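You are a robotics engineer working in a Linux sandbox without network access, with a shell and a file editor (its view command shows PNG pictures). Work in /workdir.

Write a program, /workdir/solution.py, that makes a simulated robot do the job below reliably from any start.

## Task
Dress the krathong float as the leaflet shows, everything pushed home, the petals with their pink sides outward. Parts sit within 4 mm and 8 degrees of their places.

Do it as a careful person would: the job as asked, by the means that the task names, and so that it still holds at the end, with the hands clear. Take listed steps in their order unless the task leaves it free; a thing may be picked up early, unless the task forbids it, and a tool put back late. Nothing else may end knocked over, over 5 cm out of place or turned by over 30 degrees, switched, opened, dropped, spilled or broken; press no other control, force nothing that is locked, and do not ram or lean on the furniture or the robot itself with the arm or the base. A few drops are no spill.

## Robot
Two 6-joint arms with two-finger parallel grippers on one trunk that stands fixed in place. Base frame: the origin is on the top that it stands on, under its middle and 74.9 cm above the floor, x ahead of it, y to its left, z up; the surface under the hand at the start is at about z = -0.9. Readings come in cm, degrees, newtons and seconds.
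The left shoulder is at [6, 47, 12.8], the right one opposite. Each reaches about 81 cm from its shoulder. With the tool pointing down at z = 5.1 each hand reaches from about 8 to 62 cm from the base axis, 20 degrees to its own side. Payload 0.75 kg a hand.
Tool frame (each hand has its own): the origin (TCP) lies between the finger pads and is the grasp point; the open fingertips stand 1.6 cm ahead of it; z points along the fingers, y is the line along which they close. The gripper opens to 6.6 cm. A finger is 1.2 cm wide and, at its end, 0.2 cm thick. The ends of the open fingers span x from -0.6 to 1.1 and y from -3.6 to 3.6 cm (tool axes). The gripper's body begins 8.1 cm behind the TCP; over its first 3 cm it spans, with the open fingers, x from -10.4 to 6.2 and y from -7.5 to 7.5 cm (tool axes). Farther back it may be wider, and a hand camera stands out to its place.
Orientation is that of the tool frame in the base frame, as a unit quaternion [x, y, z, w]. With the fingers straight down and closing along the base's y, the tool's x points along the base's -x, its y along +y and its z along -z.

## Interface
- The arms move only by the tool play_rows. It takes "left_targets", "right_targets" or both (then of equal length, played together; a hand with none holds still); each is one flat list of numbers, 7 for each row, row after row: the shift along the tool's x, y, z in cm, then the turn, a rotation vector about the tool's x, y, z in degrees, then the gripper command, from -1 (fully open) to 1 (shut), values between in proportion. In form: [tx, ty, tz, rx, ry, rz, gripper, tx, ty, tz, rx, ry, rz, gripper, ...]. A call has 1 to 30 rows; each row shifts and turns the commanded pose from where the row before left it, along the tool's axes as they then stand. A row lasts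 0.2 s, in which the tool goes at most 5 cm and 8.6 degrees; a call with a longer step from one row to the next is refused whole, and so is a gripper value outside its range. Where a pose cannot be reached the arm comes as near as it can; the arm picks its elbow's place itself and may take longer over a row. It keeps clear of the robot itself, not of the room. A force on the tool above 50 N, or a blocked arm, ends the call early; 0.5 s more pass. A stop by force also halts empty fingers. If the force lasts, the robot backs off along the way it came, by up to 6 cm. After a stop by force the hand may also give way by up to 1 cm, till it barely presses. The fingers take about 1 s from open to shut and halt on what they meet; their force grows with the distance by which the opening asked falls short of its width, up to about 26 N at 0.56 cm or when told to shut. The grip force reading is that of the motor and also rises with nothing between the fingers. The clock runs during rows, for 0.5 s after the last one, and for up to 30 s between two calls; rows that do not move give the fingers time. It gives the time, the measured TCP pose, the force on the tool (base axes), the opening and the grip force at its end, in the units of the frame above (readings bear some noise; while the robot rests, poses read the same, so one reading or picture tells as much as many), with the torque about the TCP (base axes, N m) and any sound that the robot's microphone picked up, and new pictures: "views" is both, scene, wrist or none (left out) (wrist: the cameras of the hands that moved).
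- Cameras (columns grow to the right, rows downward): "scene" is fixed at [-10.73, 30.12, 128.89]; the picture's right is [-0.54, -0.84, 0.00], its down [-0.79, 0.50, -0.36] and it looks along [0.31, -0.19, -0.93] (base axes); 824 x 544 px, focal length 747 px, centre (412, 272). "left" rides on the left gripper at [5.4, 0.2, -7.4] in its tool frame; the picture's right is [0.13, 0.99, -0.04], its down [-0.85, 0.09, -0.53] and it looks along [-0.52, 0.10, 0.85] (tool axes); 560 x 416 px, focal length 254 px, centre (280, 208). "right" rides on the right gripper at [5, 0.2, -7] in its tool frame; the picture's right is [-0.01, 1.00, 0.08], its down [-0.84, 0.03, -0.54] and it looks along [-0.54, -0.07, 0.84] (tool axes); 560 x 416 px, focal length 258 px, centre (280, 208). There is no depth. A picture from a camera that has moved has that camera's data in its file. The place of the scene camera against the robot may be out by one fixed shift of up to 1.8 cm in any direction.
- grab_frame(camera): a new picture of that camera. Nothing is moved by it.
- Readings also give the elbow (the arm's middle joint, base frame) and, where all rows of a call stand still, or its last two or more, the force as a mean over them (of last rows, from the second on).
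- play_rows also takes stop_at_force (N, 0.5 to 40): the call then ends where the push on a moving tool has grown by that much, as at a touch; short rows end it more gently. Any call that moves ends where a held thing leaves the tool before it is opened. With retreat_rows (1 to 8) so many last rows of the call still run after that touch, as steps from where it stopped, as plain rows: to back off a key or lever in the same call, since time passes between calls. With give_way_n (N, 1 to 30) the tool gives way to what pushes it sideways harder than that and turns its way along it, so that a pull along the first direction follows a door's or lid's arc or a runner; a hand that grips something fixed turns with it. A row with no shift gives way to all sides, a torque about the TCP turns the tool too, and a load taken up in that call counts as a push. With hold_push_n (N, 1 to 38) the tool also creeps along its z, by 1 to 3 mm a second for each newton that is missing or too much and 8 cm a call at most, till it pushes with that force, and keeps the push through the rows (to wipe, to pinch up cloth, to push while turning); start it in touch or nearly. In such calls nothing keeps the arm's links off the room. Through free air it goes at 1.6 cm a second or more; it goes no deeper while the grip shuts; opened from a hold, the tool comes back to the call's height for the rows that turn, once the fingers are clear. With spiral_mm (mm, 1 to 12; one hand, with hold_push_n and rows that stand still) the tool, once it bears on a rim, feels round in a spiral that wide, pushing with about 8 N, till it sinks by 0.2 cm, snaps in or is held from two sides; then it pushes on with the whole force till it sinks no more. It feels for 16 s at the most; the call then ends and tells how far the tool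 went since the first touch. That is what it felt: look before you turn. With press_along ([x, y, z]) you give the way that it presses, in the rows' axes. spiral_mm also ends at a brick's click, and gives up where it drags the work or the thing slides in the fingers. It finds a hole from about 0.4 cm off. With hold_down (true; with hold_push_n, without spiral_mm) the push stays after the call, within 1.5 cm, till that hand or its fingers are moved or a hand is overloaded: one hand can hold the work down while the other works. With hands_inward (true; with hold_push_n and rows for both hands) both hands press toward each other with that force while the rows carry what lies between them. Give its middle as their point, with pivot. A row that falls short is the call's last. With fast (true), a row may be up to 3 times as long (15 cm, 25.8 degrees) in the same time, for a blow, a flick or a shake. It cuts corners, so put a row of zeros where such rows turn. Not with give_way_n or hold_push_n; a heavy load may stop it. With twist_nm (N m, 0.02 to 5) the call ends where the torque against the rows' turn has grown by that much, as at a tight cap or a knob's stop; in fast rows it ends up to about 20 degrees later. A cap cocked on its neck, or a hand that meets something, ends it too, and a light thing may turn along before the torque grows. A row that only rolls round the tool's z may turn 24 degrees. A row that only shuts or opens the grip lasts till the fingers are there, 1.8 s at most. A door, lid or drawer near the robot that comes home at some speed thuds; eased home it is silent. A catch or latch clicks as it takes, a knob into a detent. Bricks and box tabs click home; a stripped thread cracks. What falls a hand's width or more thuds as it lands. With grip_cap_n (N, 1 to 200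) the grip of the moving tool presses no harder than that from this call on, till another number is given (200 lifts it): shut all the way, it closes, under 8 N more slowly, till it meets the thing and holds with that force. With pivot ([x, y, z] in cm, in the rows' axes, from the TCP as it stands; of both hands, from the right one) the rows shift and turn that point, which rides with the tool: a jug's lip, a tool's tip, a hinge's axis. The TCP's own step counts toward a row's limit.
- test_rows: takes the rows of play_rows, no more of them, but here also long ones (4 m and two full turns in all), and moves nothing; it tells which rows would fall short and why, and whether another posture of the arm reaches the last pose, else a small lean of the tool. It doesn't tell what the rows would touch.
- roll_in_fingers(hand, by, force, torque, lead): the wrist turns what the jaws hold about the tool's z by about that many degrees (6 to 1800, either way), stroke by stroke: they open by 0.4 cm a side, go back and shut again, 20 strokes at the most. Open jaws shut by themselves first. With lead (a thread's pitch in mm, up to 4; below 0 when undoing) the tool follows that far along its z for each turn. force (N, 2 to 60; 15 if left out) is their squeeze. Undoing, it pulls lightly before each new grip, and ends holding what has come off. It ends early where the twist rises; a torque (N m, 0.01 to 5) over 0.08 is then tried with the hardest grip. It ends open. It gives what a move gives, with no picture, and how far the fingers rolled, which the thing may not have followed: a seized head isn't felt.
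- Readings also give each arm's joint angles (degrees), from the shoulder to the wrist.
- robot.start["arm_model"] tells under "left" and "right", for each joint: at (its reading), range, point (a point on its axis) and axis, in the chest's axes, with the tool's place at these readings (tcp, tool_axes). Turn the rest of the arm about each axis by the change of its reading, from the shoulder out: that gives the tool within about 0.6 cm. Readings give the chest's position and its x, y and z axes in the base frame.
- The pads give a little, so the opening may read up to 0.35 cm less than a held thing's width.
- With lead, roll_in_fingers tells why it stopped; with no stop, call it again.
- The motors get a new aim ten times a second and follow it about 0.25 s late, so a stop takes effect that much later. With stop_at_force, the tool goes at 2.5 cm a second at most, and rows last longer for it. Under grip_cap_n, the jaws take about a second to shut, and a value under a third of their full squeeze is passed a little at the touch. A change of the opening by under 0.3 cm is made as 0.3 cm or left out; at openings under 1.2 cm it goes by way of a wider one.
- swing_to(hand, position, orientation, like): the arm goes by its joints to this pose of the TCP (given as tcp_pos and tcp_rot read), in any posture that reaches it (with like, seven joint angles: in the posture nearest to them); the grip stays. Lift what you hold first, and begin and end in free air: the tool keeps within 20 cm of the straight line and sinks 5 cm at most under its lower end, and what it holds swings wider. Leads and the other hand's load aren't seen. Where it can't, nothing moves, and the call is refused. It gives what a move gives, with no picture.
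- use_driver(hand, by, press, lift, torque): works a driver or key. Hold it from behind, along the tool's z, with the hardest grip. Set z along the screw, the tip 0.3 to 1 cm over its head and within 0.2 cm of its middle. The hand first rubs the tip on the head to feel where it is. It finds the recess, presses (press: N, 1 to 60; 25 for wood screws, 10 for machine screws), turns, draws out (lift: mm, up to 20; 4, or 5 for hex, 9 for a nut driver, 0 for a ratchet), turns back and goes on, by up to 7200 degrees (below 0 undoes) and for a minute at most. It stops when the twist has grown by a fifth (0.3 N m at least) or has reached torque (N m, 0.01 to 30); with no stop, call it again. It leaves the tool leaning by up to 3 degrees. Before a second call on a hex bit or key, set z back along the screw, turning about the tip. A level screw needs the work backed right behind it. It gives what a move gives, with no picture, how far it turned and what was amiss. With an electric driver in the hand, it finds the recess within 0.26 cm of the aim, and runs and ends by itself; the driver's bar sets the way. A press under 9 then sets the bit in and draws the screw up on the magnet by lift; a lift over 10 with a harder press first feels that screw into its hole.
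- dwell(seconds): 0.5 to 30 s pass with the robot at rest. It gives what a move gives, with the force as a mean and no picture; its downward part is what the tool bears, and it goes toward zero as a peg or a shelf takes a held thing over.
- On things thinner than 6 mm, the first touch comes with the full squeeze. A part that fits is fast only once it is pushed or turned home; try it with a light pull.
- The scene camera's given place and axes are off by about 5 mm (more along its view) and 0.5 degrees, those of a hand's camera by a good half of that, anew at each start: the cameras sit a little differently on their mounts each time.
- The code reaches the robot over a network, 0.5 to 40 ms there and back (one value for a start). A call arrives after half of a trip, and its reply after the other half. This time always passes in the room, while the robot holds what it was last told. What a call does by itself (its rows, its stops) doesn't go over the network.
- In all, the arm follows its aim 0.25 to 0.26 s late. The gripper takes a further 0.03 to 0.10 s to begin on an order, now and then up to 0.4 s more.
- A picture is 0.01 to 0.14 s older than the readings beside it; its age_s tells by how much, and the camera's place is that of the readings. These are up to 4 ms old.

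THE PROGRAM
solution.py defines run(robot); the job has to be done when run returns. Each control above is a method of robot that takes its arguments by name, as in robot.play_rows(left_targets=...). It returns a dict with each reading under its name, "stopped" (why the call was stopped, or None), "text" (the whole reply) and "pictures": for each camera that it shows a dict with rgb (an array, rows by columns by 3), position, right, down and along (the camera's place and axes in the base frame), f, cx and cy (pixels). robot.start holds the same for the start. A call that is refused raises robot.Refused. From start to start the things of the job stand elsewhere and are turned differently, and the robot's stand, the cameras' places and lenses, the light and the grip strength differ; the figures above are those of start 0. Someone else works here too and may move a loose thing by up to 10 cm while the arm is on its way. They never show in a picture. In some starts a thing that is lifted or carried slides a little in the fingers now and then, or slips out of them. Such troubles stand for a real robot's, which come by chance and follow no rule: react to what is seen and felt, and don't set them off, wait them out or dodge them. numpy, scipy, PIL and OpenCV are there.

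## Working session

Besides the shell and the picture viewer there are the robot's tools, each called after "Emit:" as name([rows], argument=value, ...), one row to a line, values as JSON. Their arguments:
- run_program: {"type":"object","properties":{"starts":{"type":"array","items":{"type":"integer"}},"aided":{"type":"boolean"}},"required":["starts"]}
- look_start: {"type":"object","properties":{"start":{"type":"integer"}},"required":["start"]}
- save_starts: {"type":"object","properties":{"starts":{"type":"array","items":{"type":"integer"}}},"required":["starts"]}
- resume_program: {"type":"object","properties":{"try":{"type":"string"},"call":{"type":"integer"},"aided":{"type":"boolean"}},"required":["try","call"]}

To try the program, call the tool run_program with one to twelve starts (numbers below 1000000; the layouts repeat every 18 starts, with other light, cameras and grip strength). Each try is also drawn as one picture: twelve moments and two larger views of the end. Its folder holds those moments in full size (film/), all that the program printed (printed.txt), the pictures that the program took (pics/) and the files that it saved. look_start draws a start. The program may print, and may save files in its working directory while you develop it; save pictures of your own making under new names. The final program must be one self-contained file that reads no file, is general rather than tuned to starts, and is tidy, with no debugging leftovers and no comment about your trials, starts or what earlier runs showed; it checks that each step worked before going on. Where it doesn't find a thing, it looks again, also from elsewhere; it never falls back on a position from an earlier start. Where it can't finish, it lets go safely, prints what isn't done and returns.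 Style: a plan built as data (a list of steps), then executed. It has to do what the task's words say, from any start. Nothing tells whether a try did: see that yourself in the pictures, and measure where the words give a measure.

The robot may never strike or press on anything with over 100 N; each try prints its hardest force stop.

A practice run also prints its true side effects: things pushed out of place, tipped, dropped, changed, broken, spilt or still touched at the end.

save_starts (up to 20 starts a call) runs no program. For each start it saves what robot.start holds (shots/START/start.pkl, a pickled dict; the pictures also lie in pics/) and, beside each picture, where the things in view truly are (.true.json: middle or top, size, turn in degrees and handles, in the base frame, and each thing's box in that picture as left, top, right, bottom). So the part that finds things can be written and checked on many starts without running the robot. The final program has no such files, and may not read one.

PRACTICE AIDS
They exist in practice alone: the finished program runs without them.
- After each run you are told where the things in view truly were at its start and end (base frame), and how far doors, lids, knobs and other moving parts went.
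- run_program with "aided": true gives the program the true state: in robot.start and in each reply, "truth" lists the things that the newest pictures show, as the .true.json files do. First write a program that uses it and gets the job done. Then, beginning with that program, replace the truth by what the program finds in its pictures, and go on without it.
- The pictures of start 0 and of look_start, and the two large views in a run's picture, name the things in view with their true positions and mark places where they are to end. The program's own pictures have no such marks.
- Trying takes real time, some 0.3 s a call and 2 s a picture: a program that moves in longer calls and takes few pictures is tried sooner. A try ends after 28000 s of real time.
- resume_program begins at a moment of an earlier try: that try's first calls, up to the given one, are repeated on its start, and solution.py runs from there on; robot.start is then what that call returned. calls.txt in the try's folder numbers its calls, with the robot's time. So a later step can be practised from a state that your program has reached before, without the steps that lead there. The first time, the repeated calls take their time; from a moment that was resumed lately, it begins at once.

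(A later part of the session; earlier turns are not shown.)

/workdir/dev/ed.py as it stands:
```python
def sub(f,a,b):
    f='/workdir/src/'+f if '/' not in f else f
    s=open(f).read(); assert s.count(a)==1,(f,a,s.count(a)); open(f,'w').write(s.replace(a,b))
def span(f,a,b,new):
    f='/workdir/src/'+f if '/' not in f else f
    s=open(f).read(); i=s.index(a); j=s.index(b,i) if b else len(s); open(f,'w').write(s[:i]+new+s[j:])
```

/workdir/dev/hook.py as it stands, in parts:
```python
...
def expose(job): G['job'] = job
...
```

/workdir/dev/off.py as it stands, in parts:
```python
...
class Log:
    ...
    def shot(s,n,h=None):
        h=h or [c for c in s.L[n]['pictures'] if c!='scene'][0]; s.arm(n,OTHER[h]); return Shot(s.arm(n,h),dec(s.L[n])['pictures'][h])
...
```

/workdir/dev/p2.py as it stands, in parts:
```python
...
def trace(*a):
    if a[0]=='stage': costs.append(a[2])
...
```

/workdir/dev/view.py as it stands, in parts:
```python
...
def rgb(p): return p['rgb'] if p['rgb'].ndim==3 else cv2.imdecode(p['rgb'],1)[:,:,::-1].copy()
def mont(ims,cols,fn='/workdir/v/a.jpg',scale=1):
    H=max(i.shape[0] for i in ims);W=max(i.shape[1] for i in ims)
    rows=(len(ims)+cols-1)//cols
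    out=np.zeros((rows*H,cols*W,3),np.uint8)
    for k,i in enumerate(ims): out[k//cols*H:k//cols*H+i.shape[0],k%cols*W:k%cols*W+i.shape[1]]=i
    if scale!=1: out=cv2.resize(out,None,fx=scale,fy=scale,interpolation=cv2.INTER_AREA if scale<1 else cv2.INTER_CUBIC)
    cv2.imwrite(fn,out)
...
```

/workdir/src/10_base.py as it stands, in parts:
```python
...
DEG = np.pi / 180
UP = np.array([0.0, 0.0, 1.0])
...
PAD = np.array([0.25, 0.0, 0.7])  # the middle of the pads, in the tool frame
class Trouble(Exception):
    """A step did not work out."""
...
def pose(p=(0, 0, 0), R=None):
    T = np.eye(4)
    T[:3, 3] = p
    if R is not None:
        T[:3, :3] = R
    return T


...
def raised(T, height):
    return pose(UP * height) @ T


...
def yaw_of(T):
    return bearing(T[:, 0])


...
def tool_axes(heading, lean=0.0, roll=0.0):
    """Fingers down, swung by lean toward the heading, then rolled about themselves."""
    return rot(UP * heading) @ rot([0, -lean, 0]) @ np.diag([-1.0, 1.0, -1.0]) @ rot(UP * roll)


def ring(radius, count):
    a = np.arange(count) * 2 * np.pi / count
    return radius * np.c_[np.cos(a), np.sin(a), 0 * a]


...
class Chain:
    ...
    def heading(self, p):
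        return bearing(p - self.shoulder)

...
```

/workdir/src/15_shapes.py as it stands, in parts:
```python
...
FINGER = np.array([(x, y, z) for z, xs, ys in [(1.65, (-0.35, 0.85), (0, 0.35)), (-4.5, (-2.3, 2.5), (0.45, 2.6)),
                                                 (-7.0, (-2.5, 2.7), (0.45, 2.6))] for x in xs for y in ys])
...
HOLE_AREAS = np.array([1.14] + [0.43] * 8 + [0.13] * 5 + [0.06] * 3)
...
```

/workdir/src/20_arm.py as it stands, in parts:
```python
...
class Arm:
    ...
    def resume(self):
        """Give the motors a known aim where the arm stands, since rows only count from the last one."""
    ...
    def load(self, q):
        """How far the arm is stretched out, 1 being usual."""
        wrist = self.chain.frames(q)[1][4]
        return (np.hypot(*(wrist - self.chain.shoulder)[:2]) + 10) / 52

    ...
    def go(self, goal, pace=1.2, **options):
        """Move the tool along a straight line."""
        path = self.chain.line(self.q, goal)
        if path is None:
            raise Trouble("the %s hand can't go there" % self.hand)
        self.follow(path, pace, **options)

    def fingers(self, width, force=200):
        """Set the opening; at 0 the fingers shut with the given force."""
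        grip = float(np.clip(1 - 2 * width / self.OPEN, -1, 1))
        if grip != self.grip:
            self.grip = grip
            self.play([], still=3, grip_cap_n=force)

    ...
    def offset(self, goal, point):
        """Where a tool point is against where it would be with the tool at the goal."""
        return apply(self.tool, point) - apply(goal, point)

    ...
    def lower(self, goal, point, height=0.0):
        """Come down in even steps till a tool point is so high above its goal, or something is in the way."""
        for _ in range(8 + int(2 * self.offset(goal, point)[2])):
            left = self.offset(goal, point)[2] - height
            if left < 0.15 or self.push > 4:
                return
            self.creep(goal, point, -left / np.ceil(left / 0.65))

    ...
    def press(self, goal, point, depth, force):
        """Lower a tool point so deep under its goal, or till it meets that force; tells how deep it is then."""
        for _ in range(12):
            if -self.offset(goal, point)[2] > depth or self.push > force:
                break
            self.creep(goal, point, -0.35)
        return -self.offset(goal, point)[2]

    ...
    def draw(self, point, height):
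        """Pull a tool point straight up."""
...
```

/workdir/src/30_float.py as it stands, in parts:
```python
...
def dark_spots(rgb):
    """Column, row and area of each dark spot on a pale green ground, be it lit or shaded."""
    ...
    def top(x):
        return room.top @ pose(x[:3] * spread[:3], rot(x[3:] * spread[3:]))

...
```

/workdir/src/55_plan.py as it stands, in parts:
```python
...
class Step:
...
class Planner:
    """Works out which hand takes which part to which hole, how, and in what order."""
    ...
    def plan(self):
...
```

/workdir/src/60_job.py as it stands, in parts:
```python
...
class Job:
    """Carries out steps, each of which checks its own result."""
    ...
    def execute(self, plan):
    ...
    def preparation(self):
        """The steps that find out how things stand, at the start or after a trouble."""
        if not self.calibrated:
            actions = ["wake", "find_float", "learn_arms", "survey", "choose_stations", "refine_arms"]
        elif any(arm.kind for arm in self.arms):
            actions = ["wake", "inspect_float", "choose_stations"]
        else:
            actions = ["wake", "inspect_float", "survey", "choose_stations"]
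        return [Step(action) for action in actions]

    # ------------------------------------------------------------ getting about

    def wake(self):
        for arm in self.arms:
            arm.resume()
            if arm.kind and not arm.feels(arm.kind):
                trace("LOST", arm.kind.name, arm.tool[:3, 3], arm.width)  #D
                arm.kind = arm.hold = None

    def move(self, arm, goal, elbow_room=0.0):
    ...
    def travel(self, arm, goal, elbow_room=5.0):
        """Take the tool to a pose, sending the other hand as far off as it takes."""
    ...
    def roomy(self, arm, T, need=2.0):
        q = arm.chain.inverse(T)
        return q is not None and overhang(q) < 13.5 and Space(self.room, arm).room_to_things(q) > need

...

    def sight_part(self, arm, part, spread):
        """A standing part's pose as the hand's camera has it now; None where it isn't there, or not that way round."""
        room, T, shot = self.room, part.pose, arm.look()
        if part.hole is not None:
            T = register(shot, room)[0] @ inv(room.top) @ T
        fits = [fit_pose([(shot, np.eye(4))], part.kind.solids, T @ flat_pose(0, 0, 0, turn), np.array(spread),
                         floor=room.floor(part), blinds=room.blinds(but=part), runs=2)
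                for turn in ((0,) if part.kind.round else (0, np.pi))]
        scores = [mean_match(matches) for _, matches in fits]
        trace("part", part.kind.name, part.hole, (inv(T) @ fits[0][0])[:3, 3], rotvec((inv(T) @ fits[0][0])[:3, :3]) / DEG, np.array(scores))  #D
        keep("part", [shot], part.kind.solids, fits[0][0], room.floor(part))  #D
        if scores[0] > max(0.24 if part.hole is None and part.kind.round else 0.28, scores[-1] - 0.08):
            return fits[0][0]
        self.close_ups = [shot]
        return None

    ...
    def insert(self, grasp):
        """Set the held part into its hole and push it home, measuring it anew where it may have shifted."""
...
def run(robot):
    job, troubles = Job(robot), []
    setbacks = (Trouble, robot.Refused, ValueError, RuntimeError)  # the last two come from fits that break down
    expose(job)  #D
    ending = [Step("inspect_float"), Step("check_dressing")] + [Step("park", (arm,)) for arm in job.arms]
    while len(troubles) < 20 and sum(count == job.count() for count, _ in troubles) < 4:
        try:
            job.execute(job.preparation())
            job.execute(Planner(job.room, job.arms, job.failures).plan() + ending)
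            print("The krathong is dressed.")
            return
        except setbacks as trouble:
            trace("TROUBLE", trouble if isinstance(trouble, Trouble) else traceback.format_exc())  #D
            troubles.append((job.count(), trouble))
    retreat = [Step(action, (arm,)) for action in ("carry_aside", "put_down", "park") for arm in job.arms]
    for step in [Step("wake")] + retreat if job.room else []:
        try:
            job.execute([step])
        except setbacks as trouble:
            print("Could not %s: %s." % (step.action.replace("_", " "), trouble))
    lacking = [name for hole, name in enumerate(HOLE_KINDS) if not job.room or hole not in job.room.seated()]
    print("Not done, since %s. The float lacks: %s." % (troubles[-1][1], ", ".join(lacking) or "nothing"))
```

```bash
cd /workdir && grep -n "def crowding" src/40_room.py && grep -n "options" src/20_arm.py && grep -n "draw_float" src/60_job.py; cat build.py; cat dev/fake.py | head -80
```

```text
67:    def crowding(self, shift):
130:    def play(self, aims, still=0, views="none", **options):
143:            reply = self.robot.play_rows(views=views, **targets, **options)
163:    def follow(self, path, pace=2.5, **options):
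176:            self.play(aims[1:], **options)
178:    def go(self, goal, pace=1.2, **options):
183:        self.follow(path, pace, **options)
import sys,glob,re
dev='dev' in sys.argv
parts=[open(f).read().strip('\n') for f in sorted(glob.glob('/workdir/src/*.py'))]
s='\n\n\n'.join(parts)+'\n'
if dev:
    s=s.replace('def run(robot):','def main(robot):')+open('/workdir/dev/hook.py').read()
    for f in sys.argv[2:]: s+=open(f).read()
else: s=''.join(l for l in s.splitlines(True) if not l.rstrip().endswith('#D'))
open('/workdir/solution.py','w').write(s); compile(s,'solution.py','exec'); print(len(s.splitlines()),'lines')
"""crude offline stand-in: python dev/fake.py LAYOUT [events]"""
import sys,os,json,glob,pickle,time
os.environ['OMP_NUM_THREADS']=os.environ['OPENBLAS_NUM_THREADS']='1'
exec(compile(open('/workdir/solution.py').read(),'/workdir/solution.py','exec'))
cv2.setNumThreads(1)
COL=dict(green=(30,75,22),orange=(170,70,15),yellow=(200,180,40),pink=(170,80,130),purple=(60,30,80),red=(120,30,35),tan=(170,140,60))
TPL=[('marigold',26.1-19.3j),('marigold',26.8-26.7j),('marigold',27.4-34.2j),('marigold',33.4-22.2j),('marigold',34.1-30.1j),('candle',41.2-25.5j),('incense',48-17j),('incense',48.5-24.7j),('incense',49.5-32.7j)]
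def rack_under(parts, room):
    middle, size, angle = cv2.minAreaRect(np.float32([part.pose[:2, 3] for part in parts]))
    corners = cv2.boxPoints((middle, (size[0] + 9, size[1] + 9), angle))
    return Solid([(x, y, z) for x, y in corners for z in (room.table, room.rack_top)])
class FakeRobot:
    class Refused(Exception): pass
    def __init__(s,n,event=None):
        s.start=st=pickle.load(open(f'/workdir/shots/{n%18}/start.pkl','rb')); s.rng=rng=np.random.default_rng(n); s.t=0; s.event=event; s.hits=set()
        A={}
        for f in glob.glob(f'/workdir/shots/{n%18}/pics/*.true.json'):
            for x in json.load(open(f))['things']: A[(x['name'],tuple(x['centre']))]=x
        A=list(A.values()); fl=[t for t in A if 'float' in t['name']][0]
        s.room=room=Room(flat_pose(*fl['centre'][:2],fl['foot_top_z'][1],(fl['yaw']+90)*DEG),fl['size'][0]/20); z=room.rack_top-room.depth
        P=[t for t in A if 'petal' in t['name']]; pp=[complex(*t['centre'][:2]) for t in P]; yaw=(P[0]['yaw']+90)*DEG; yaw+=np.pi*(np.cos(yaw)>0)
        if len(pp)<8:
            u=np.array(pp)/np.exp(1j*yaw); g=np.array([x+1j*y for x in np.linspace(u.real.min(),u.real.max(),4) for y in (u.imag.min(),u.imag.max())]); pp=list(g*np.exp(1j*yaw))
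        L=[Part(room.kinds['petal'],flat_pose(p.real,p.imag,z,yaw)@pose((-.45,0,0))) for p in pp]
        seen=[(k,complex(*t['centre'][:2])) for t in A for k in('marigold','candle','incense') if k in t['name']]; T=np.array([p for _,p in TPL])
        cands=[(T-T[i])*np.exp(1j*a*DEG)+seen[0][1] for i in range(9) for a in range(-40,41)]
        T=min(cands,key=lambda c:sum(min(abs(p-x) for (kk,_),x in zip(TPL,c) if kk==k) for k,p in seen))
        R=[Part(room.kinds[k],flat_pose(p.real,p.imag,z,0)) for (k,_),p in zip(TPL,T)]
        room.parts=L+R; room.fixtures.update(left=rack_under(L,room),right=rack_under(R,room))
        s.leaf=pose(room.top[:3,3]*[1,1,0]+[rng.uniform(11,15),0,room.table],rot(UP*rng.uniform(-4,10)*DEG)@rot([0,30*DEG,0])); s.leafc=apply(s.leaf,[(0,20,30),(0,-20,30),(0,-20,0),(0,20,0)])
        room.fixtures['ahead']=Solid(np.vstack([s.leafc,s.leafc+[1,0,0]]))
        s.tex=np.full((600,800,3),220,np.uint8)
        for _ in range(300): cv2.putText(s.tex,chr(rng.integers(65,90)),(int(rng.integers(0,780)),int(rng.integers(20,600))),0,1.2,(40,40,40),3)
        s.arms={h:Arm(s,h) for h in HANDS}
        for a in s.arms.values(): a.assume(rng.normal(0,.7,49)*ERROR_SPREAD); a.cmd=a.model.forward(a.q); a.qc=a.q.copy(); a.part=None
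    def draw(s,a):
        C=a.tool@a.lens; Ci=inv(C); K=2; im=np.full((416*K,560*K,3),(190,170,140),np.uint8)
        def poly(P,col):
            l=apply(Ci,P)
            if l[:,2].max()<1: return
            if l[:,2].min()<1:
                A,B=l[l[:,2]>=1],l[l[:,2]<1]; l=np.vstack([A]+[p+(B-p)*((1-p[2])/(B[:,2:]-p[2])) for p in A])
            px=(l[:,:2]/l[:,2:]*a.f+[280,208])*K-.5; c=px.mean(0); px-=.5*unit(px-c+1e-9); cv2.fillConvexPoly(im,cv2.convexHull((px*16).round().astype(np.int32)),col,cv2.LINE_8,4)
        M=np.array([[a.f*K,0,280*K],[0,a.f*K,208*K],[0,0,1]])@(Ci@s.leaf)[:3]@np.array([[0,0,0],[-.05,0,20],[0,-.05,30],[0,0,1]])
        cv2.warpPerspective(s.tex,M,(560*K,416*K),im,borderMode=cv2.BORDER_TRANSPARENT)
        r=s.room
        for h in HANDS: poly(r.fixtures[h].corners,(170,120,70))
        poly(apply(r.top,r.float.corners),COL['green']); poly(apply(r.top,ring(9.8*r.scale,48)),(170,200,150))
        for i,k in enumerate(HOLE_KINDS): poly(apply(r.mouth(i),[(x,y,0) for x in(-.19,.19) for y in(-.56,.56)] if k=='petal' else ring(np.sqrt(HOLE_AREAS[i]/np.pi)*r.scale,16)),(15,25,12))
        items=[(so,p.pose,COL[so.tint]) for p in r.parts for so in p.kind.solids]+[(so,T,(15,15,15)) for b in s.arms.values() for so,T in finger_solids(b.tool,b.width)]
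        for so,T,c in sorted(items,key=lambda i:-np.linalg.norm(apply(i[1],i[0].middle)-C[:3,3])): poly(apply(T,so.corners),c)
        im=np.clip(cv2.resize(im,(560,416),interpolation=cv2.INTER_AREA)+s.rng.normal(0,2,(416,560,3)),0,255).astype(np.uint8)
        C=a.model.forward(a.q)@a.mount
        return dict(rgb=im,position=C[:3,3],right=C[:3,0],down=C[:3,1],along=C[:3,2],f=a.focal,cx=280.,cy=208.)
    def reply(s,pics=(),text=''):
        r=dict(stopped=None,text=text,time=s.t,pictures={h:s.draw(s.arms[h]) for h in pics})
        for h,a in s.arms.items():
            T=a.model.forward(a.q); r.update({h+'_tcp_pos':T[:3,3],h+'_tcp_rot':Rotation.from_matrix(T[:3,:3]).as_quat(),h+'_grip_width':a.width,h+'_contact_force':[0,0,getattr(a,'fz',0)],h+'_joint angles':np.insert(a.q,2,0)/DEG})
        return r
    def hole(s,p,T):
        return next((i for i in p.kind.holes if np.linalg.norm((s.room.mouth(i)-T)[:2,3])<.14),None)
    def step(s,a):
        s.t+=.2; r=s.room; c=a.qc+np.array([0,1.2*a.load(a.qc),.45,0,0,0])*DEG; b=a.band(a.qc); before=a.tool; a.q=np.clip(a.q,c-b,c+b); p=a.part; a.fz=3.5
        if p:
            T=a.tool@a.hold; z=r.top[2,3]
            if np.linalg.norm((T-r.top)[:2,3])<10 and T[2,3]<z:
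                if p.hole is None and p.pose[2,3]>z-.01: p.hole=s.hole(p,T)
                lift=z-(0 if p.hole is None else r.depth)-T[2,3]
                if lift>0: a.q=a.chain.inverse(raised(a.tool,lift),a.q,-.1); a.fz+=9*lift
            else: p.hole=None
            p.pose=a.tool@a.hold
        if gap(before,a.tool)[0]<.01: return
        for o in r.parts:
            if o is not p and gap(o.pose,a.tool)[0]<30:
                d=room_to_points(a.tool,a.width,o.skin).min()
                if p: d=min(d,distances([(so,p.pose) for so in p.kind.solids],o.skin).min())
                if d<0 and (id(o),int(s.t/5)) not in s.hits: s.hits.add((id(o),int(s.t/5))); trace('HIT',a.hand,o.kind.name,o.hole,d)
        if room_to_walls(a.tool,a.width,r.walls())<-.3: trace('HIT wall',a.hand,a.tool[:3,3])
    def play_rows(s,views='none',grip_cap_n=None,**k):
        (key,rows),=k.items(); h=key.split('_')[0]; a=s.arms[h]; text=''
```

```bash
cd /workdir && python - <<'EOF'
import sys; sys.path.insert(0,'/workdir/dev')
from ed import *
f='src/60_job.py'
sub(f,'''    # ------------------------------------------------------------ getting about
''','''    def dressing(self):
        """The steps that dress the float; where it stands too tight for them, it is first drawn into the open."""
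        try:
            return Planner(self.room, self.arms, self.failures).plan()
        except Trouble:
            self.execute([Step("draw_float", (min(ring(3.5, 16), key=self.room.crowding),))] + self.preparation())
            return Planner(self.room, self.arms, self.failures).plan()

    # ------------------------------------------------------------ getting about
''')
sub(f,'''    def sight_part(self, arm, part, spread):''','''    def draw_float(self, shift):
        """Lay two fingertips on the middle of the float and slide it by a shift."""
        spot = self.room.top[:3, 3] + UP * FINGER[0, 2]
        arm = min(self.arms, key=lambda arm: (arm.kind is not None, np.linalg.norm(spot - arm.chain.shoulder)))
        touch = pose(spot, tool_axes(arm.chain.heading(spot), 12 * DEG))
        arm.fingers(3.0)
        self.travel(arm, raised(touch, 3))
        if not self.roomy(arm, raised(touch, 1), 0.5):
            raise Trouble("the float stands too tight to be dressed")
        arm.lower(touch, PAD)
        arm.press(touch, PAD, 1.0, 3)
        arm.go(pose(shift) @ arm.tool, 0.3, hold_push_n=4)
        trace("drawn", arm.offset(touch, PAD), arm.force)  #D
        arm.resume()
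        arm.draw(PAD, 3)

    def sight_part(self, arm, part, spread):''')
sub(f,'job.execute(Planner(job.room, job.arms, job.failures).plan() + ending)','job.execute(job.dressing() + ending)')
EOF
cat > dev/t_draw.py <<'EOF'

def main(robot):
    job = Job(robot); expose(job)
    job.execute([Step(a) for a in ["wake", "find_float", "learn_arms", "survey"]])
    for i, shift in enumerate([(-3.5, 0, 0), (0, -3.0, 0), (-1, 3.3, 0)]):
        before = job.room.top
        try:
            job.execute([Step("draw_float", (np.array(shift, float),)), Step("wake"), Step("inspect_float")])
        except Trouble as t: trace("TROUBLE", t)
        trace("MOVED", shift, (job.room.top - before)[:3, 3], (yaw_of(job.room.top) - yaw_of(before)) / DEG)
EOF
python build.py dev dev/t_draw.py; python - <<'EOF'
import json,glob
for n in range(18):
    for f in glob.glob(f'/workdir/shots/{n}/pics/*scene.true.json'):
        for t in json.load(open(f))['things']:
            if 'float' in t['name']: print(n,t['centre'][:2],end='; ')
EOF
```

```text
1875 lines
0 [35.9, 0.9]; 1 [37.0, 0.0]; 2 [34.3, -2.3]; 3 [38.6, -3.0]; 4 [38.8, -3.1]; 5 [34.9, -4.7]; 6 [39.2, -3.1]; 7 [36.4, -2.1]; 8 [38.8, -2.1]; 9 [36.7, -2.7]; 10 [33.3, -5.7]; 11 [35.4, -6.6]; 12 [36.4, -3.1]; 13 [39.8, -2.3]; 14 [34.7, 1.8]; 15 [39.9, -7.0]; 16 [40.6, -1.5]; 17 [36.5, 2.1]; 
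```

Emit:
run_program(starts=[16,15,13])

```text
start 16: the program ran to its end; ended at 282 s after 142 calls; force stops 0; side effects: none; picture: runs/019_start16/film.png
truly, at the start (base frame, cm): banana trunk float middle [40.6, -1.5, 1.9], turned -98.0 degrees; marigold middle [24.8, -18.8, 3.2], turned -109.0 degrees; marigold middle [24.2, -26.1, 3.2], turned 22.0 degrees; marigold middle [23.6, -33.4, 3.2], turned -153.0 degrees; marigold middle [31.3, -22.8, 3.2], turned -82.0 degrees; marigold middle [30.7, -30.6, 3.2], turned 134.0 degrees; folded leaf petal middle [27.5, 36.4, 5.5], turned -94.0 degrees; folded leaf petal middle [26.7, 25.6, 5.5], turned -94.0 degrees; folded leaf petal middle [34.9, 35.8, 5.5], turned -94.0 degrees; folded leaf petal middle [34.1, 25.1, 5.5], turned -94.0 degrees; folded leaf petal middle [42.3, 35.3, 5.5], turned -94.0 degrees; folded leaf petal middle [41.5, 24.6, 5.5], turned -94.0 degrees; folded leaf petal middle [49.7, 34.8, 5.5], turned -94.0 degrees; folded leaf petal middle [48.9, 24.0, 5.5], turned -94.0 degrees; yellow candle middle [38.3, -27.3, 5.7], turned 106.0 degrees; incense stick middle [46.2, -20.2, 8.8], turned -95.0 degrees
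truly, at the end (base frame, cm): banana trunk float middle [38.8, 0.2, 1.9], turned -100.0 degrees; marigold middle [24.8, -18.8, 3.2], turned -109.0 degrees; marigold middle [24.2, -26.1, 3.2], turned 22.0 degrees; marigold middle [23.6, -33.4, 3.2], turned -153.0 degrees; marigold middle [31.3, -22.8, 3.2], turned -82.0 degrees; marigold middle [30.7, -30.6, 3.2], turned 134.0 degrees; folded leaf petal middle [27.5, 36.4, 5.5], turned -94.0 degrees; folded leaf petal middle [26.7, 25.6, 5.5], turned -94.0 degrees; folded leaf petal middle [34.9, 35.8, 5.5], turned -94.0 degrees; folded leaf petal middle [34.1, 25.1, 5.5], turned -94.0 degrees; folded leaf petal middle [42.3, 35.3, 5.5], turned -94.0 degrees; folded leaf petal middle [41.5, 24.6, 5.5], turned -94.0 degrees; folded leaf petal middle [49.7, 34.8, 5.5], turned -94.0 degrees; folded leaf petal middle [48.9, 24.0, 5.5], turned -94.0 degrees; yellow candle middle [38.3, -27.3, 5.7], turned 106.0 degrees; incense stick middle [46.2, -20.2, 8.8], turned -95.0 degrees

start 15: the program ran to its end; ended at 106 s after 44 calls; force stops 0; side effects: none; picture: runs/019_start15/film.png
truly, at the start (base frame, cm): banana trunk float middle [39.9, -7.0, 1.1], turned -89.0 degrees; marigold middle [28.4, -27.0, 2.2], turned 102.0 degrees; marigold middle [29.3, -33.9, 2.2], turned 142.0 degrees; marigold middle [30.1, -40.8, 2.2], turned 110.0 degrees; marigold middle [35.3, -29.4, 2.2], turned -148.0 degrees; marigold middle [36.2, -36.8, 2.2], turned 158.0 degrees; folded leaf petal middle [19.2, 28.2, 4.5], turned -86.0 degrees; folded leaf petal middle [19.8, 17.9, 4.5], turned -86.0 degrees; folded leaf petal middle [26.2, 28.6, 4.5], turned -86.0 degrees; folded leaf petal middle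 [26.9, 18.4, 4.5], turned -86.0 degrees; folded leaf petal middle [33.3, 29.1, 4.5], turned -86.0 degrees; folded leaf petal middle [33.9, 18.9, 4.5], turned -86.0 degrees; folded leaf petal middle [40.3, 29.5, 4.5], turned -86.0 degrees; folded leaf petal middle [41.0, 19.3, 4.5], turned -87.0 degrees; yellow candle middle [42.7, -32.3, 4.7], turned -176.0 degrees; incense stick middle [48.5, -24.0, 7.6], turned -83.0 degrees
truly, at the end (base frame, cm): banana trunk float middle [39.9, -7.0, 1.1], turned -89.0 degrees; marigold middle [28.4, -27.0, 2.2], turned 102.0 degrees; marigold middle [29.3, -33.9, 2.2], turned 142.0 degrees; marigold middle [30.1, -40.8, 2.2], turned 110.0 degrees; marigold middle [35.3, -29.4, 2.2], turned -148.0 degrees; marigold middle [36.2, -36.8, 2.2], turned 158.0 degrees; folded leaf petal middle [19.2, 28.2, 4.5], turned -86.0 degrees; folded leaf petal middle [19.8, 17.9, 4.5], turned -86.0 degrees; folded leaf petal middle [26.2, 28.6, 4.5], turned -86.0 degrees; folded leaf petal middle [26.9, 18.4, 4.5], turned -86.0 degrees; folded leaf petal middle [33.3, 29.1, 4.5], turned -86.0 degrees; folded leaf petal middle [33.9, 18.9, 4.5], turned -86.0 degrees; folded leaf petal middle [40.3, 29.5, 4.5], turned -86.0 degrees; folded leaf petal middle [41.0, 19.3, 4.5], turned -87.0 degrees; yellow candle middle [42.7, -32.3, 4.7], turned -176.0 degrees; incense stick middle [48.5, -24.0, 7.6], turned -83.0 degrees
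, line 1524, in learn_arms
    self.room = Room(*self.fit_arms())
                      ~~~~~~~~~~~~~^^
  File "solution.py", line 1515, in fit_arms
    raise Trouble("the float's holes don't fit together from view to view")
<run_path>.Trouble: the float's holes don't fit together from view to view

start 13: the program ran to its end; ended at 266 s after 132 calls; force stops 0; side effects: none; picture: runs/019_start13/film.png
truly, at the start (base frame, cm): banana trunk float middle [39.8, -2.3, 1.3], turned -88.0 degrees; marigold middle [28.2, -23.3, 2.5], turned -176.0 degrees; marigold middle [28.7, -30.3, 2.5], turned 28.0 degrees; marigold middle [29.2, -37.3, 2.5], turned -177.0 degrees; marigold middle [34.9, -26.1, 2.5], turned 103.0 degrees; marigold middle [35.5, -33.5, 2.5], turned 131.0 degrees; folded leaf petal middle [21.7, 33.2, 4.7], turned -89.0 degrees; folded leaf petal middle [22.0, 22.9, 4.7], turned -89.0 degrees; folded leaf petal middle [28.8, 33.3, 4.7], turned -89.0 degrees; folded leaf petal middle [29.1, 23.1, 4.7], turned -89.0 degrees; folded leaf petal middle [35.9, 33.5, 4.7], turned -89.0 degrees; folded leaf petal middle [36.2, 23.2, 4.7], turned -89.0 degrees; folded leaf petal middle [43.0, 33.7, 4.7], turned -88.0 degrees; folded leaf petal middle [43.3, 23.4, 4.7], turned -89.0 degrees; yellow candle middle [42.2, -29.3, 4.9], turned -155.0 degrees; incense stick middle [48.7, -21.2, 7.9], turned -86.0 degrees
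truly, at the end (base frame, cm): banana trunk float middle [37.7, -0.4, 1.3], turned -92.0 degrees; marigold middle [28.2, -23.3, 2.5], turned -176.0 degrees; marigold middle [28.7, -30.3, 2.5], turned 28.0 degrees; folded leaf petal middle [21.7, 33.2, 4.7], turned -89.0 degrees; folded leaf petal middle [22.0, 22.9, 4.7], turned -89.0 degrees; folded leaf petal middle [28.8, 33.3, 4.7], turned -89.0 degrees; folded leaf petal middle [29.1, 23.1, 4.7], turned -89.0 degrees; folded leaf petal middle [35.9, 33.5, 4.7], turned -89.0 degrees; folded leaf petal middle [36.2, 23.2, 4.7], turned -89.0 degrees; folded leaf petal middle [43.0, 33.7, 4.7], turned -88.0 degrees; folded leaf petal middle [43.3, 23.4, 4.7], turned -89.0 degrees; yellow candle middle [42.2, -29.3, 4.9], turned -155.0 degrees; incense stick middle [48.7, -21.2, 7.9], turned -86.0 degrees; incense stick middle [49.1, -28.7, 7.9], turned -86.0 degrees; incense stick middle [49.6, -36.1, 7.9], turned -86.0 degrees; petal rack middle [32.9, 28.3, 0.7], turned -89.0 degrees
```

```bash
cd /workdir && grep -E "drawn|MOVED|TROUBLE|NOTE|creep|STEP draw" runs/019_start16/trace.txt | cut -c1-200 | head -50; grep -E "drawn|MOVED|TROUBLE|NOTE" runs/019_start13/trace.txt | cut -c1-200; grep -E "sight|cal |find" runs/019_start15/trace.txt | tr '\n' ';' | cut -c1-900; echo; grep -h " cal " runs/01[678]*/trace.txt | awk '{print $(NF-3),$(NF-1),$NF}' | tr '\n' ' '
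```

```text
63 165 STEP draw_float
66 181 creep -0.65 [0.01 0.09 2.  ] [ -8.3 -11.5  -1. ] 3.0
67 181 creep -0.5 [0.31 0.27 1.97] [1.7 3.7 3.7] 3.0
68 182 creep -0.49 [ 0.1  -0.01  1.03] [2.9 5.4 3.2] 3.0
69 183 creep -0.51 [ 0.1  -0.03  0.62] [2.2 3.7 3.2] 3.0
70 183 creep -0.62 [ 0.05 -0.09  0.14] [2.  3.5 5.1] 3.0
71 184 creep -0.35 [ 0.05 -0.08  0.11] [ 4.5  4.8 13.9] 3.0
72 188 drawn [-1.82  0.28  0.15] [12.5 11.4  8.5]
74 189 creep 0.65 [-0.09 -0.12  0.01] [-2.6 -4.7 -3.3] 3.0
75 190 creep 0.65 [-0.06 -0.07  0.46] [-2.7 -3.3 -3.9] 3.0
76 191 creep 0.65 [-0.07 -0.13  0.74] [-0.8 -1.9 -4.4] 3.0
77 192 creep 0.65 [-0.   -0.04  0.99] [-0.7 -0.1 -5. ] 3.0
78 192 creep 0.65 [0.05 0.01 1.69] [-0.6 -0.4 -5.5] 3.0
79 193 creep 0.65 [-0.03  0.07  2.45] [-0.8 -0.9 -5.4] 3.0
80 194 creep 0.65 [-0.1  -0.03  3.13] [-0.7  0.4 -5.7] 3.0
87 206 MOVED (-3.5, 0, 0) [-1.56  0.37  0.  ] 0.0
87 206 STEP draw_float
90 214 creep -0.62 [0.07 0.05 2.27] [-0.6 -0.2  3.2] 3.0
91 215 creep -0.57 [0.13 0.16 1.84] [1.7 2.2 3.2] 3.0
92 216 creep -0.61 [-0.02 -0.03  1.04] [2.5 2.9 3.7] 3.0
93 217 creep -0.52 [0.05 0.04 0.76] [2.3 2.7 4.2] 3.0
94 217 creep -0.38 [0.04 0.02 0.38] [0.9 2.4 3.6] 3.0
95 218 creep -0.38 [0.02 0.   0.12] [ 0.2 -1.5  6. ] 3.0
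96 219 creep -0.35 [0.02 0.   0.11] [ 2.2  4.6 14.9] 3.0
97 223 drawn [ 0.04 -1.59  0.17] [ 6.6 14.4  8.3]
99 224 creep 0.65 [-0.16 -0.22 -0.02] [-3.  -3.9 -3.2] 3.0
100 225 creep 0.65 [-0.17 -0.24  0.07] [ 1.1  1.9 -2.1] 3.0
101 226 creep 0.65 [-0.05 -0.04  0.68] [-3.1 -3.3 -4.1] 3.0
102 226 creep 0.65 [-0.01 -0.    1.11] [-2.3 -1.9 -4.6] 3.0
103 227 creep 0.65 [-0.04  0.01  1.53] [-1.   0.2 -5.6] 3.0
104 228 creep 0.65 [-0.05 -0.03  2.1 ] [-0.9 -0.2 -5.6] 3.0
105 228 creep 0.65 [0.04 0.07 2.78] [-1.6 -0.9 -5.2] 3.0
106 229 creep 0.65 [0.09 0.04 3.52] [ 2.9  3.4 -3.1] 3.0
113 245 MOVED (0, -3.0, 0) [-0.13 -1.09 -0.  ] 1.0
113 245 STEP draw_float
116 252 creep -0.6 [-0.01  0.13  2.47] [-6.8 -7.6  0.2] 3.0
117 252 creep -0.62 [0.25 0.26 2.28] [0.3 1.6 4. ] 3.0
118 253 creep -0.57 [0.09 0.04 1.45] [2.  4.1 3.5] 3.0
119 254 creep -0.48 [ 0.06 -0.02  1.1 ] [2.3 2.4 3.8] 3.0
120 254 creep -0.55 [0.1  0.02 0.67] [1.9 2.4 4.2] 3.0
121 255 creep -0.33 [ 0.03 -0.09  0.26] [2.4 2.1 3.3] 3.0
122 256 creep -0.26 [ 0.03 -0.07  0.15] [1.7 1.9 6.2] 3.0
123 257 creep -0.35 [ 0.06 -0.02  0.14] [-5.5 -9.8  7. ] 3.0
124 257 creep -0.35 [ 0.06 -0.04  0.14] [-3.8 -6.2 11.4] 3.0
125 260 drawn [-0.29  3.    0.12] [ -6.2 -17.4   6.7]
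127 262 creep 0.65 [-0.12 -0.22  0.09] [-1.6 -2.1 -2. ] 3.0
128 263 creep 0.65 [-0.04 -0.06  0.72] [-4.2 -7.  -3.4] 3.0
129 263 creep 0.65 [0.   0.06 1.37] [-4.5 -7.  -3.4] 3.0
130 264 creep 0.65 [-0.06  0.03  1.73] [-2.5 -5.5 -3.8] 3.0
131 265 creep 0.65 [-0.13  0.04  1.77] [ 0.3  1.2 -3.3] 3.0
70 182 drawn [-2.12  0.34  0.29] [10.8  9.6  7.3]
85 199 MOVED (-3.5, 0, 0) [-2.18  0.36  0.  ] 0.0
94 214 drawn [ 0.34 -1.71  0.29] [ 6.6 13.8  8.6]
109 235 MOVED (0, -3.0, 0) [ 0.38 -1.68  0.  ] -1.0
117 247 drawn [-0.36  3.27  0.29] [ -5.1 -13.5   8.1]
132 266 MOVED (-1, 3.3, 0) [-0.37  3.1  -0.  ] -3.0
2 1 STEP find_float;5 3 find left [ 0  3  4  5  6  7  8 10 11 12 13 14 15 16];8 11 sight left 16;10 16 sight left 17;12 20 sight left 16;15 27 sight left 16;17 31 sight left 17;21 45 sight right 7;23 50 sight right 8;25 54 sight right 12;27 59 sight right 6;30 67 sight right 7;32 71 sight right 7;34 75 sight right 9;36 81 sight right 4;40 95 sight left 17;42 100 sight left 16;44 105 sight left 17;    job.execute([Step(a) for a in ["wake", "find_float", "learn_arms", "survey"]]);

0.42 [1.0, 1.6] 0.42 [1.5, 3.7] 0.24 [1.3, 1.7] 0.3 [1.5, 4.9] 0.13 [2.0, 1.1] 0.25 [1.9, 1.5] 0.11 [0.9, 3.3] 0.16 [3.0, 2.7] 0.11 [2.1, 1.7] 0.21 [1.9, 1.4] 0.18 [1.5, 1.6] 0.28 [3.5, 1.4] 0.14 [3.0, 1.3] 0.25 [3.0, 1.2] 0.17 [1.6, 1.4] 0.22 [1.6, 1.5] 0.13 [1.0, 2.3] 0.28 [1.2, 2.5] 0.15 [1.3, 1.5] 0.33 [1.3, 1.5] 0.15 [2.4, 1.4] 0.24 [3.6, 2.1] 0.1 [1.4, 1.2] 0.17 [2.0, 1.4] 0.23 [1.4, 2.2] 0.3 [1.3, 4.2] 0.1 [1.0, 1.9] 0.22 [1.0, 1.9] 0.1 [2.0, 1.5] 0.26 [2.6, 1.8] 0.17 [1.5, 0.9] 0.29 [2.2, 1.8] 0.24 [2.9, 1.6] 0.37 [3.2, 1.7] 0.14 [1.5, 1.2] 0.3 [1.8, 1.6] 0.31 [1.4, 0.7] 0.22 [1.4, 1.3] 0.17 [1.4, 1.8] 0.17 [1.6, 2.5] 0.12 [2.4, 1.4] 0.15 [2.3, 1.5] 0.22 [2.0, 1.7] 0.13 [1.1, 2.2] 0.22 [1.7, 2.6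] 0.14 [1.5, 1.1] 0.2 [2.5, 2.6] 0.13 [2.1, 1.8] 0.21 [2.3, 2.0] 0.14 [2.1, 1.6] 0.19 [2.2, 4.7] 0.16 [1.1, 1.2] 0.34 [1.4, 1.7] 0.12 [2.1, 1.1] 0.22 [2.9, 1.1] 0.11 [1.2, 1.9] 0.22 [1.5, 1.4] 0.12 [1.8, 1.4] 0.28 [3.2, 1.4] 0.25 [1.6, 1.7] 0.22 [1.4, 2.3] 0.1 [2.2, 2.3] 0.17 [3.4, 2.4] 0.14 [1.4, 1.8] 0.15 [1.5, 1.8] 0.18 [1.7, 2.0] 0.1 [1.5, 1.6] 0.19 [1.1, 1.1] 0.08 [1.4, 1.5] 0.35 [1.3, 1.4] 0.36 [1.1, 1.1] 0.11 [1.2, 1.5] 0.22 [3.4, 1.7] 0.11 [1.1, 1.3] 0.77 [1.2, 1.2] 
```

```bash
cd /workdir && cat dev/view.py | head -30; cat > dev/d1.py <<'EOF'
exec(open('/workdir/dev/off.py').read())
lg=Log(sys.argv[1]); ims=[]
for n in map(int,sys.argv[2].split(',')):
    sh=lg.shot(n); im=sh.rgb[:,:,::-1].copy(); sp=dark_spots(sh.rgb)
    for x,y,a in sp: cv2.circle(im,(int(x),int(y)),9,(0,0,255),1)
    ims.append(im); print(n,len(sp))
mont(ims,2)
EOF
python dev/d1.py 019_start15 10,21,27,36
```

```text
import pickle,cv2,numpy as np,sys,glob
def load(run):
    x=pickle.load(open(sorted(glob.glob(f'/workdir/runs/{run}/log.pkl'))[0],'rb'))
    return x if isinstance(x,tuple) else (x,{})
def rgb(p): return p['rgb'] if p['rgb'].ndim==3 else cv2.imdecode(p['rgb'],1)[:,:,::-1].copy()
def mont(ims,cols,fn='/workdir/v/a.jpg',scale=1):
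    H=max(i.shape[0] for i in ims);W=max(i.shape[1] for i in ims)
    rows=(len(ims)+cols-1)//cols
    out=np.zeros((rows*H,cols*W,3),np.uint8)
    for k,i in enumerate(ims): out[k//cols*H:k//cols*H+i.shape[0],k%cols*W:k%cols*W+i.shape[1]]=i
    if scale!=1: out=cv2.resize(out,None,fx=scale,fy=scale,interpolation=cv2.INTER_AREA if scale<1 else cv2.INTER_CUBIC)
    cv2.imwrite(fn,out)
if __name__=='__main__':
    L,_=load(sys.argv[1]); a,b=int(sys.argv[2]),int(sys.argv[3]); ims=[]
    for e in L:
        if a<=e['n']<=b:
            for c,p in e['pictures'].items():
                im=rgb(p)[:,:,::-1]; im=(cv2.resize(im,(560,370)) if c=='scene' else im[::-1,::-1]).copy(); cv2.putText(im,f"{e['n']} {c}",(5,20),0,.7,(0,0,255),2); ims.append(im)
    mont(ims,int(sys.argv[5]) if len(sys.argv)>5 else 3,scale=float(sys.argv[4]) if len(sys.argv)>4 else 1)
10 36
21 58
27 72
36 45
```

View /workdir/v/a.jpg

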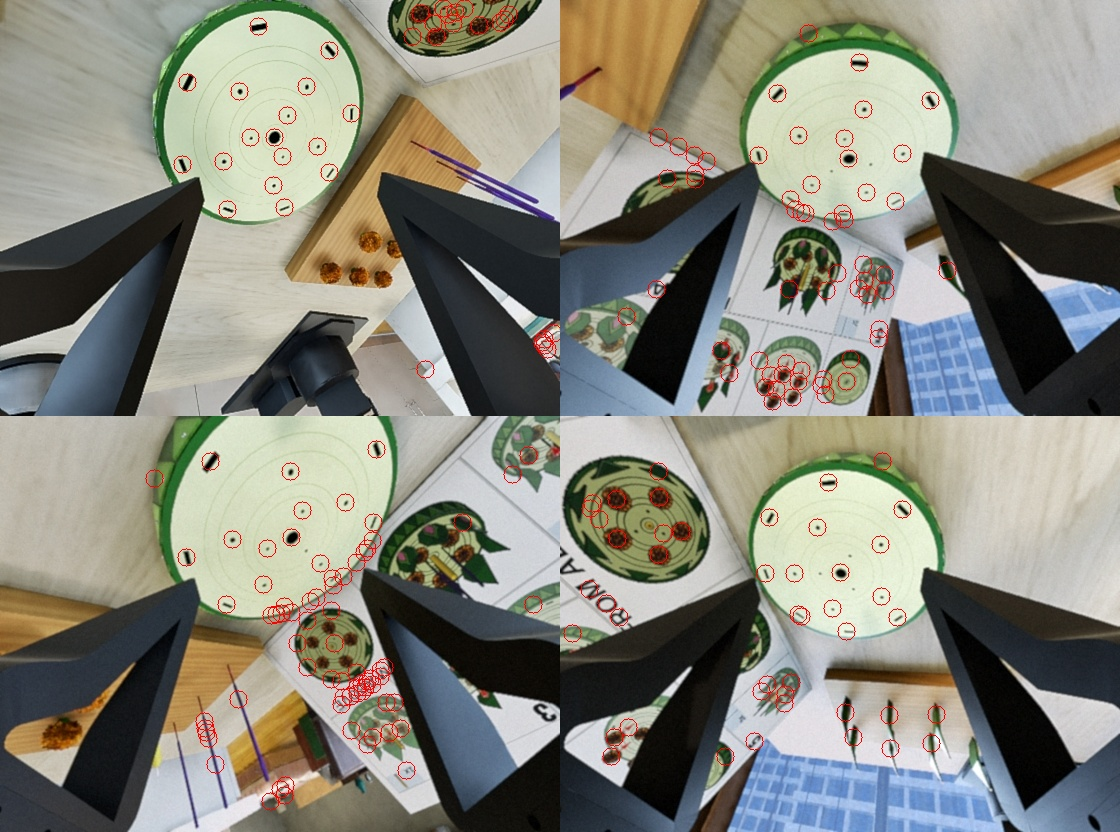

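```bash
cd /workdir && free -g | head -2; python - <<'EOF'
import sys; sys.path.insert(0,'/workdir/dev')
from ed import *
f='dev/d2.py'
sub(f,"p,c,a=areas(sh,z); return p,c,np.abs(np.log(a[:,None]/HOLE_AREAS)+.5)<1.2","p,c,a=areas(sh,z); return p,c,(np.abs(np.log(a[:,None]/HOLE_AREAS)+.5)<1.2)&(np.abs(c-complex(*e['state']['top'][:2,3]))<12)[:,None]")
sub(f,"    lg=Log(name); out","    lg=sh=E=None; import gc; gc.collect(); lg=Log(name); out")
EOF
rm -f /tmp/ar_*; (python dev/d2.py 0 & python dev/d2.py 1; wait) 2>&1 | tail -5; cat > dev/d3.py <<'EOF'
import numpy as np,glob
np.set_printoptions(precision=2,suppress=True)
for k in (0,1):
    fs=sorted(glob.glob(f'/tmp/ar_*_{k}.npy')); A=[np.load(f) for f in fs]; X=np.vstack(A)
    for c in range(4):
        m=np.array([np.median(a[a[:,1]==c,0]) for a in A if (a[:,1]==c).any()])
        b=np.load(f'/tmp/ar_019_start15_right_{k}.npy')
        print(k,c,'all',np.percentile(X[X[:,1]==c,0],[1,5,50,95,99]),'cams',np.percentile(m,[0,10,50,90,100]),'15R',np.percentile(b[b[:,1]==c,0],[5,50,95]), 'count min',sorted(int((a[:,1]==c).sum()) for a in A)[:6])
EOF
python dev/d3.py
```

```text
               total        used        free      shared  buff/cache   available
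Mem:               3           0           3           0           0           3
0 0 all [-0.37 -0.31 -0.15 -0.03 -0.01] cams [-0.41 -0.28 -0.15 -0.05 -0.01] 15R [-0.46 -0.41 -0.36] count min [7, 8, 8, 8, 8, 8]
0 1 all [-1.11 -0.78 -0.21  0.01  0.04] cams [-0.6  -0.44 -0.21 -0.04  0.01] 15R [-1.35 -0.6  -0.41] count min [44, 46, 47, 47, 47, 47]
0 2 all [-1.1  -0.78 -0.18  0.09  0.13] cams [-0.89 -0.54 -0.17  0.04  0.11] 15R [-1.43 -0.89 -0.56] count min [35, 37, 38, 38, 39, 39]
0 3 all [-1.21 -0.96 -0.2   0.17  0.23] cams [-1.17 -0.76 -0.21  0.13  0.2 ] 15R [-1.34 -1.17 -0.92] count min [16, 18, 21, 21, 22, 22]
1 0 all [-0.19 -0.14 -0.05  0.03  0.05] cams [-0.2  -0.12 -0.05  0.02  0.05] 15R [-0.26 -0.2  -0.18] count min [7, 8, 8, 8, 8, 8]
1 1 all [-0.35 -0.2  -0.01  0.11  0.13] cams [-0.23 -0.1  -0.01  0.08  0.11] 15R [-0.45 -0.23 -0.12] count min [44, 46, 47, 47, 47, 47]
1 2 all [-0.28 -0.14  0.09  0.22  0.25] cams [-0.25 -0.04  0.08  0.19  0.23] 15R [-0.49 -0.25 -0.11] count min [35, 36, 38, 38, 39, 39]
1 3 all [-0.22 -0.11  0.17  0.35  0.4 ] cams [-0.24 -0.01  0.18  0.31  0.39] 15R [-0.35 -0.24 -0.15] count min [16, 18, 21, 21, 22, 22]
```

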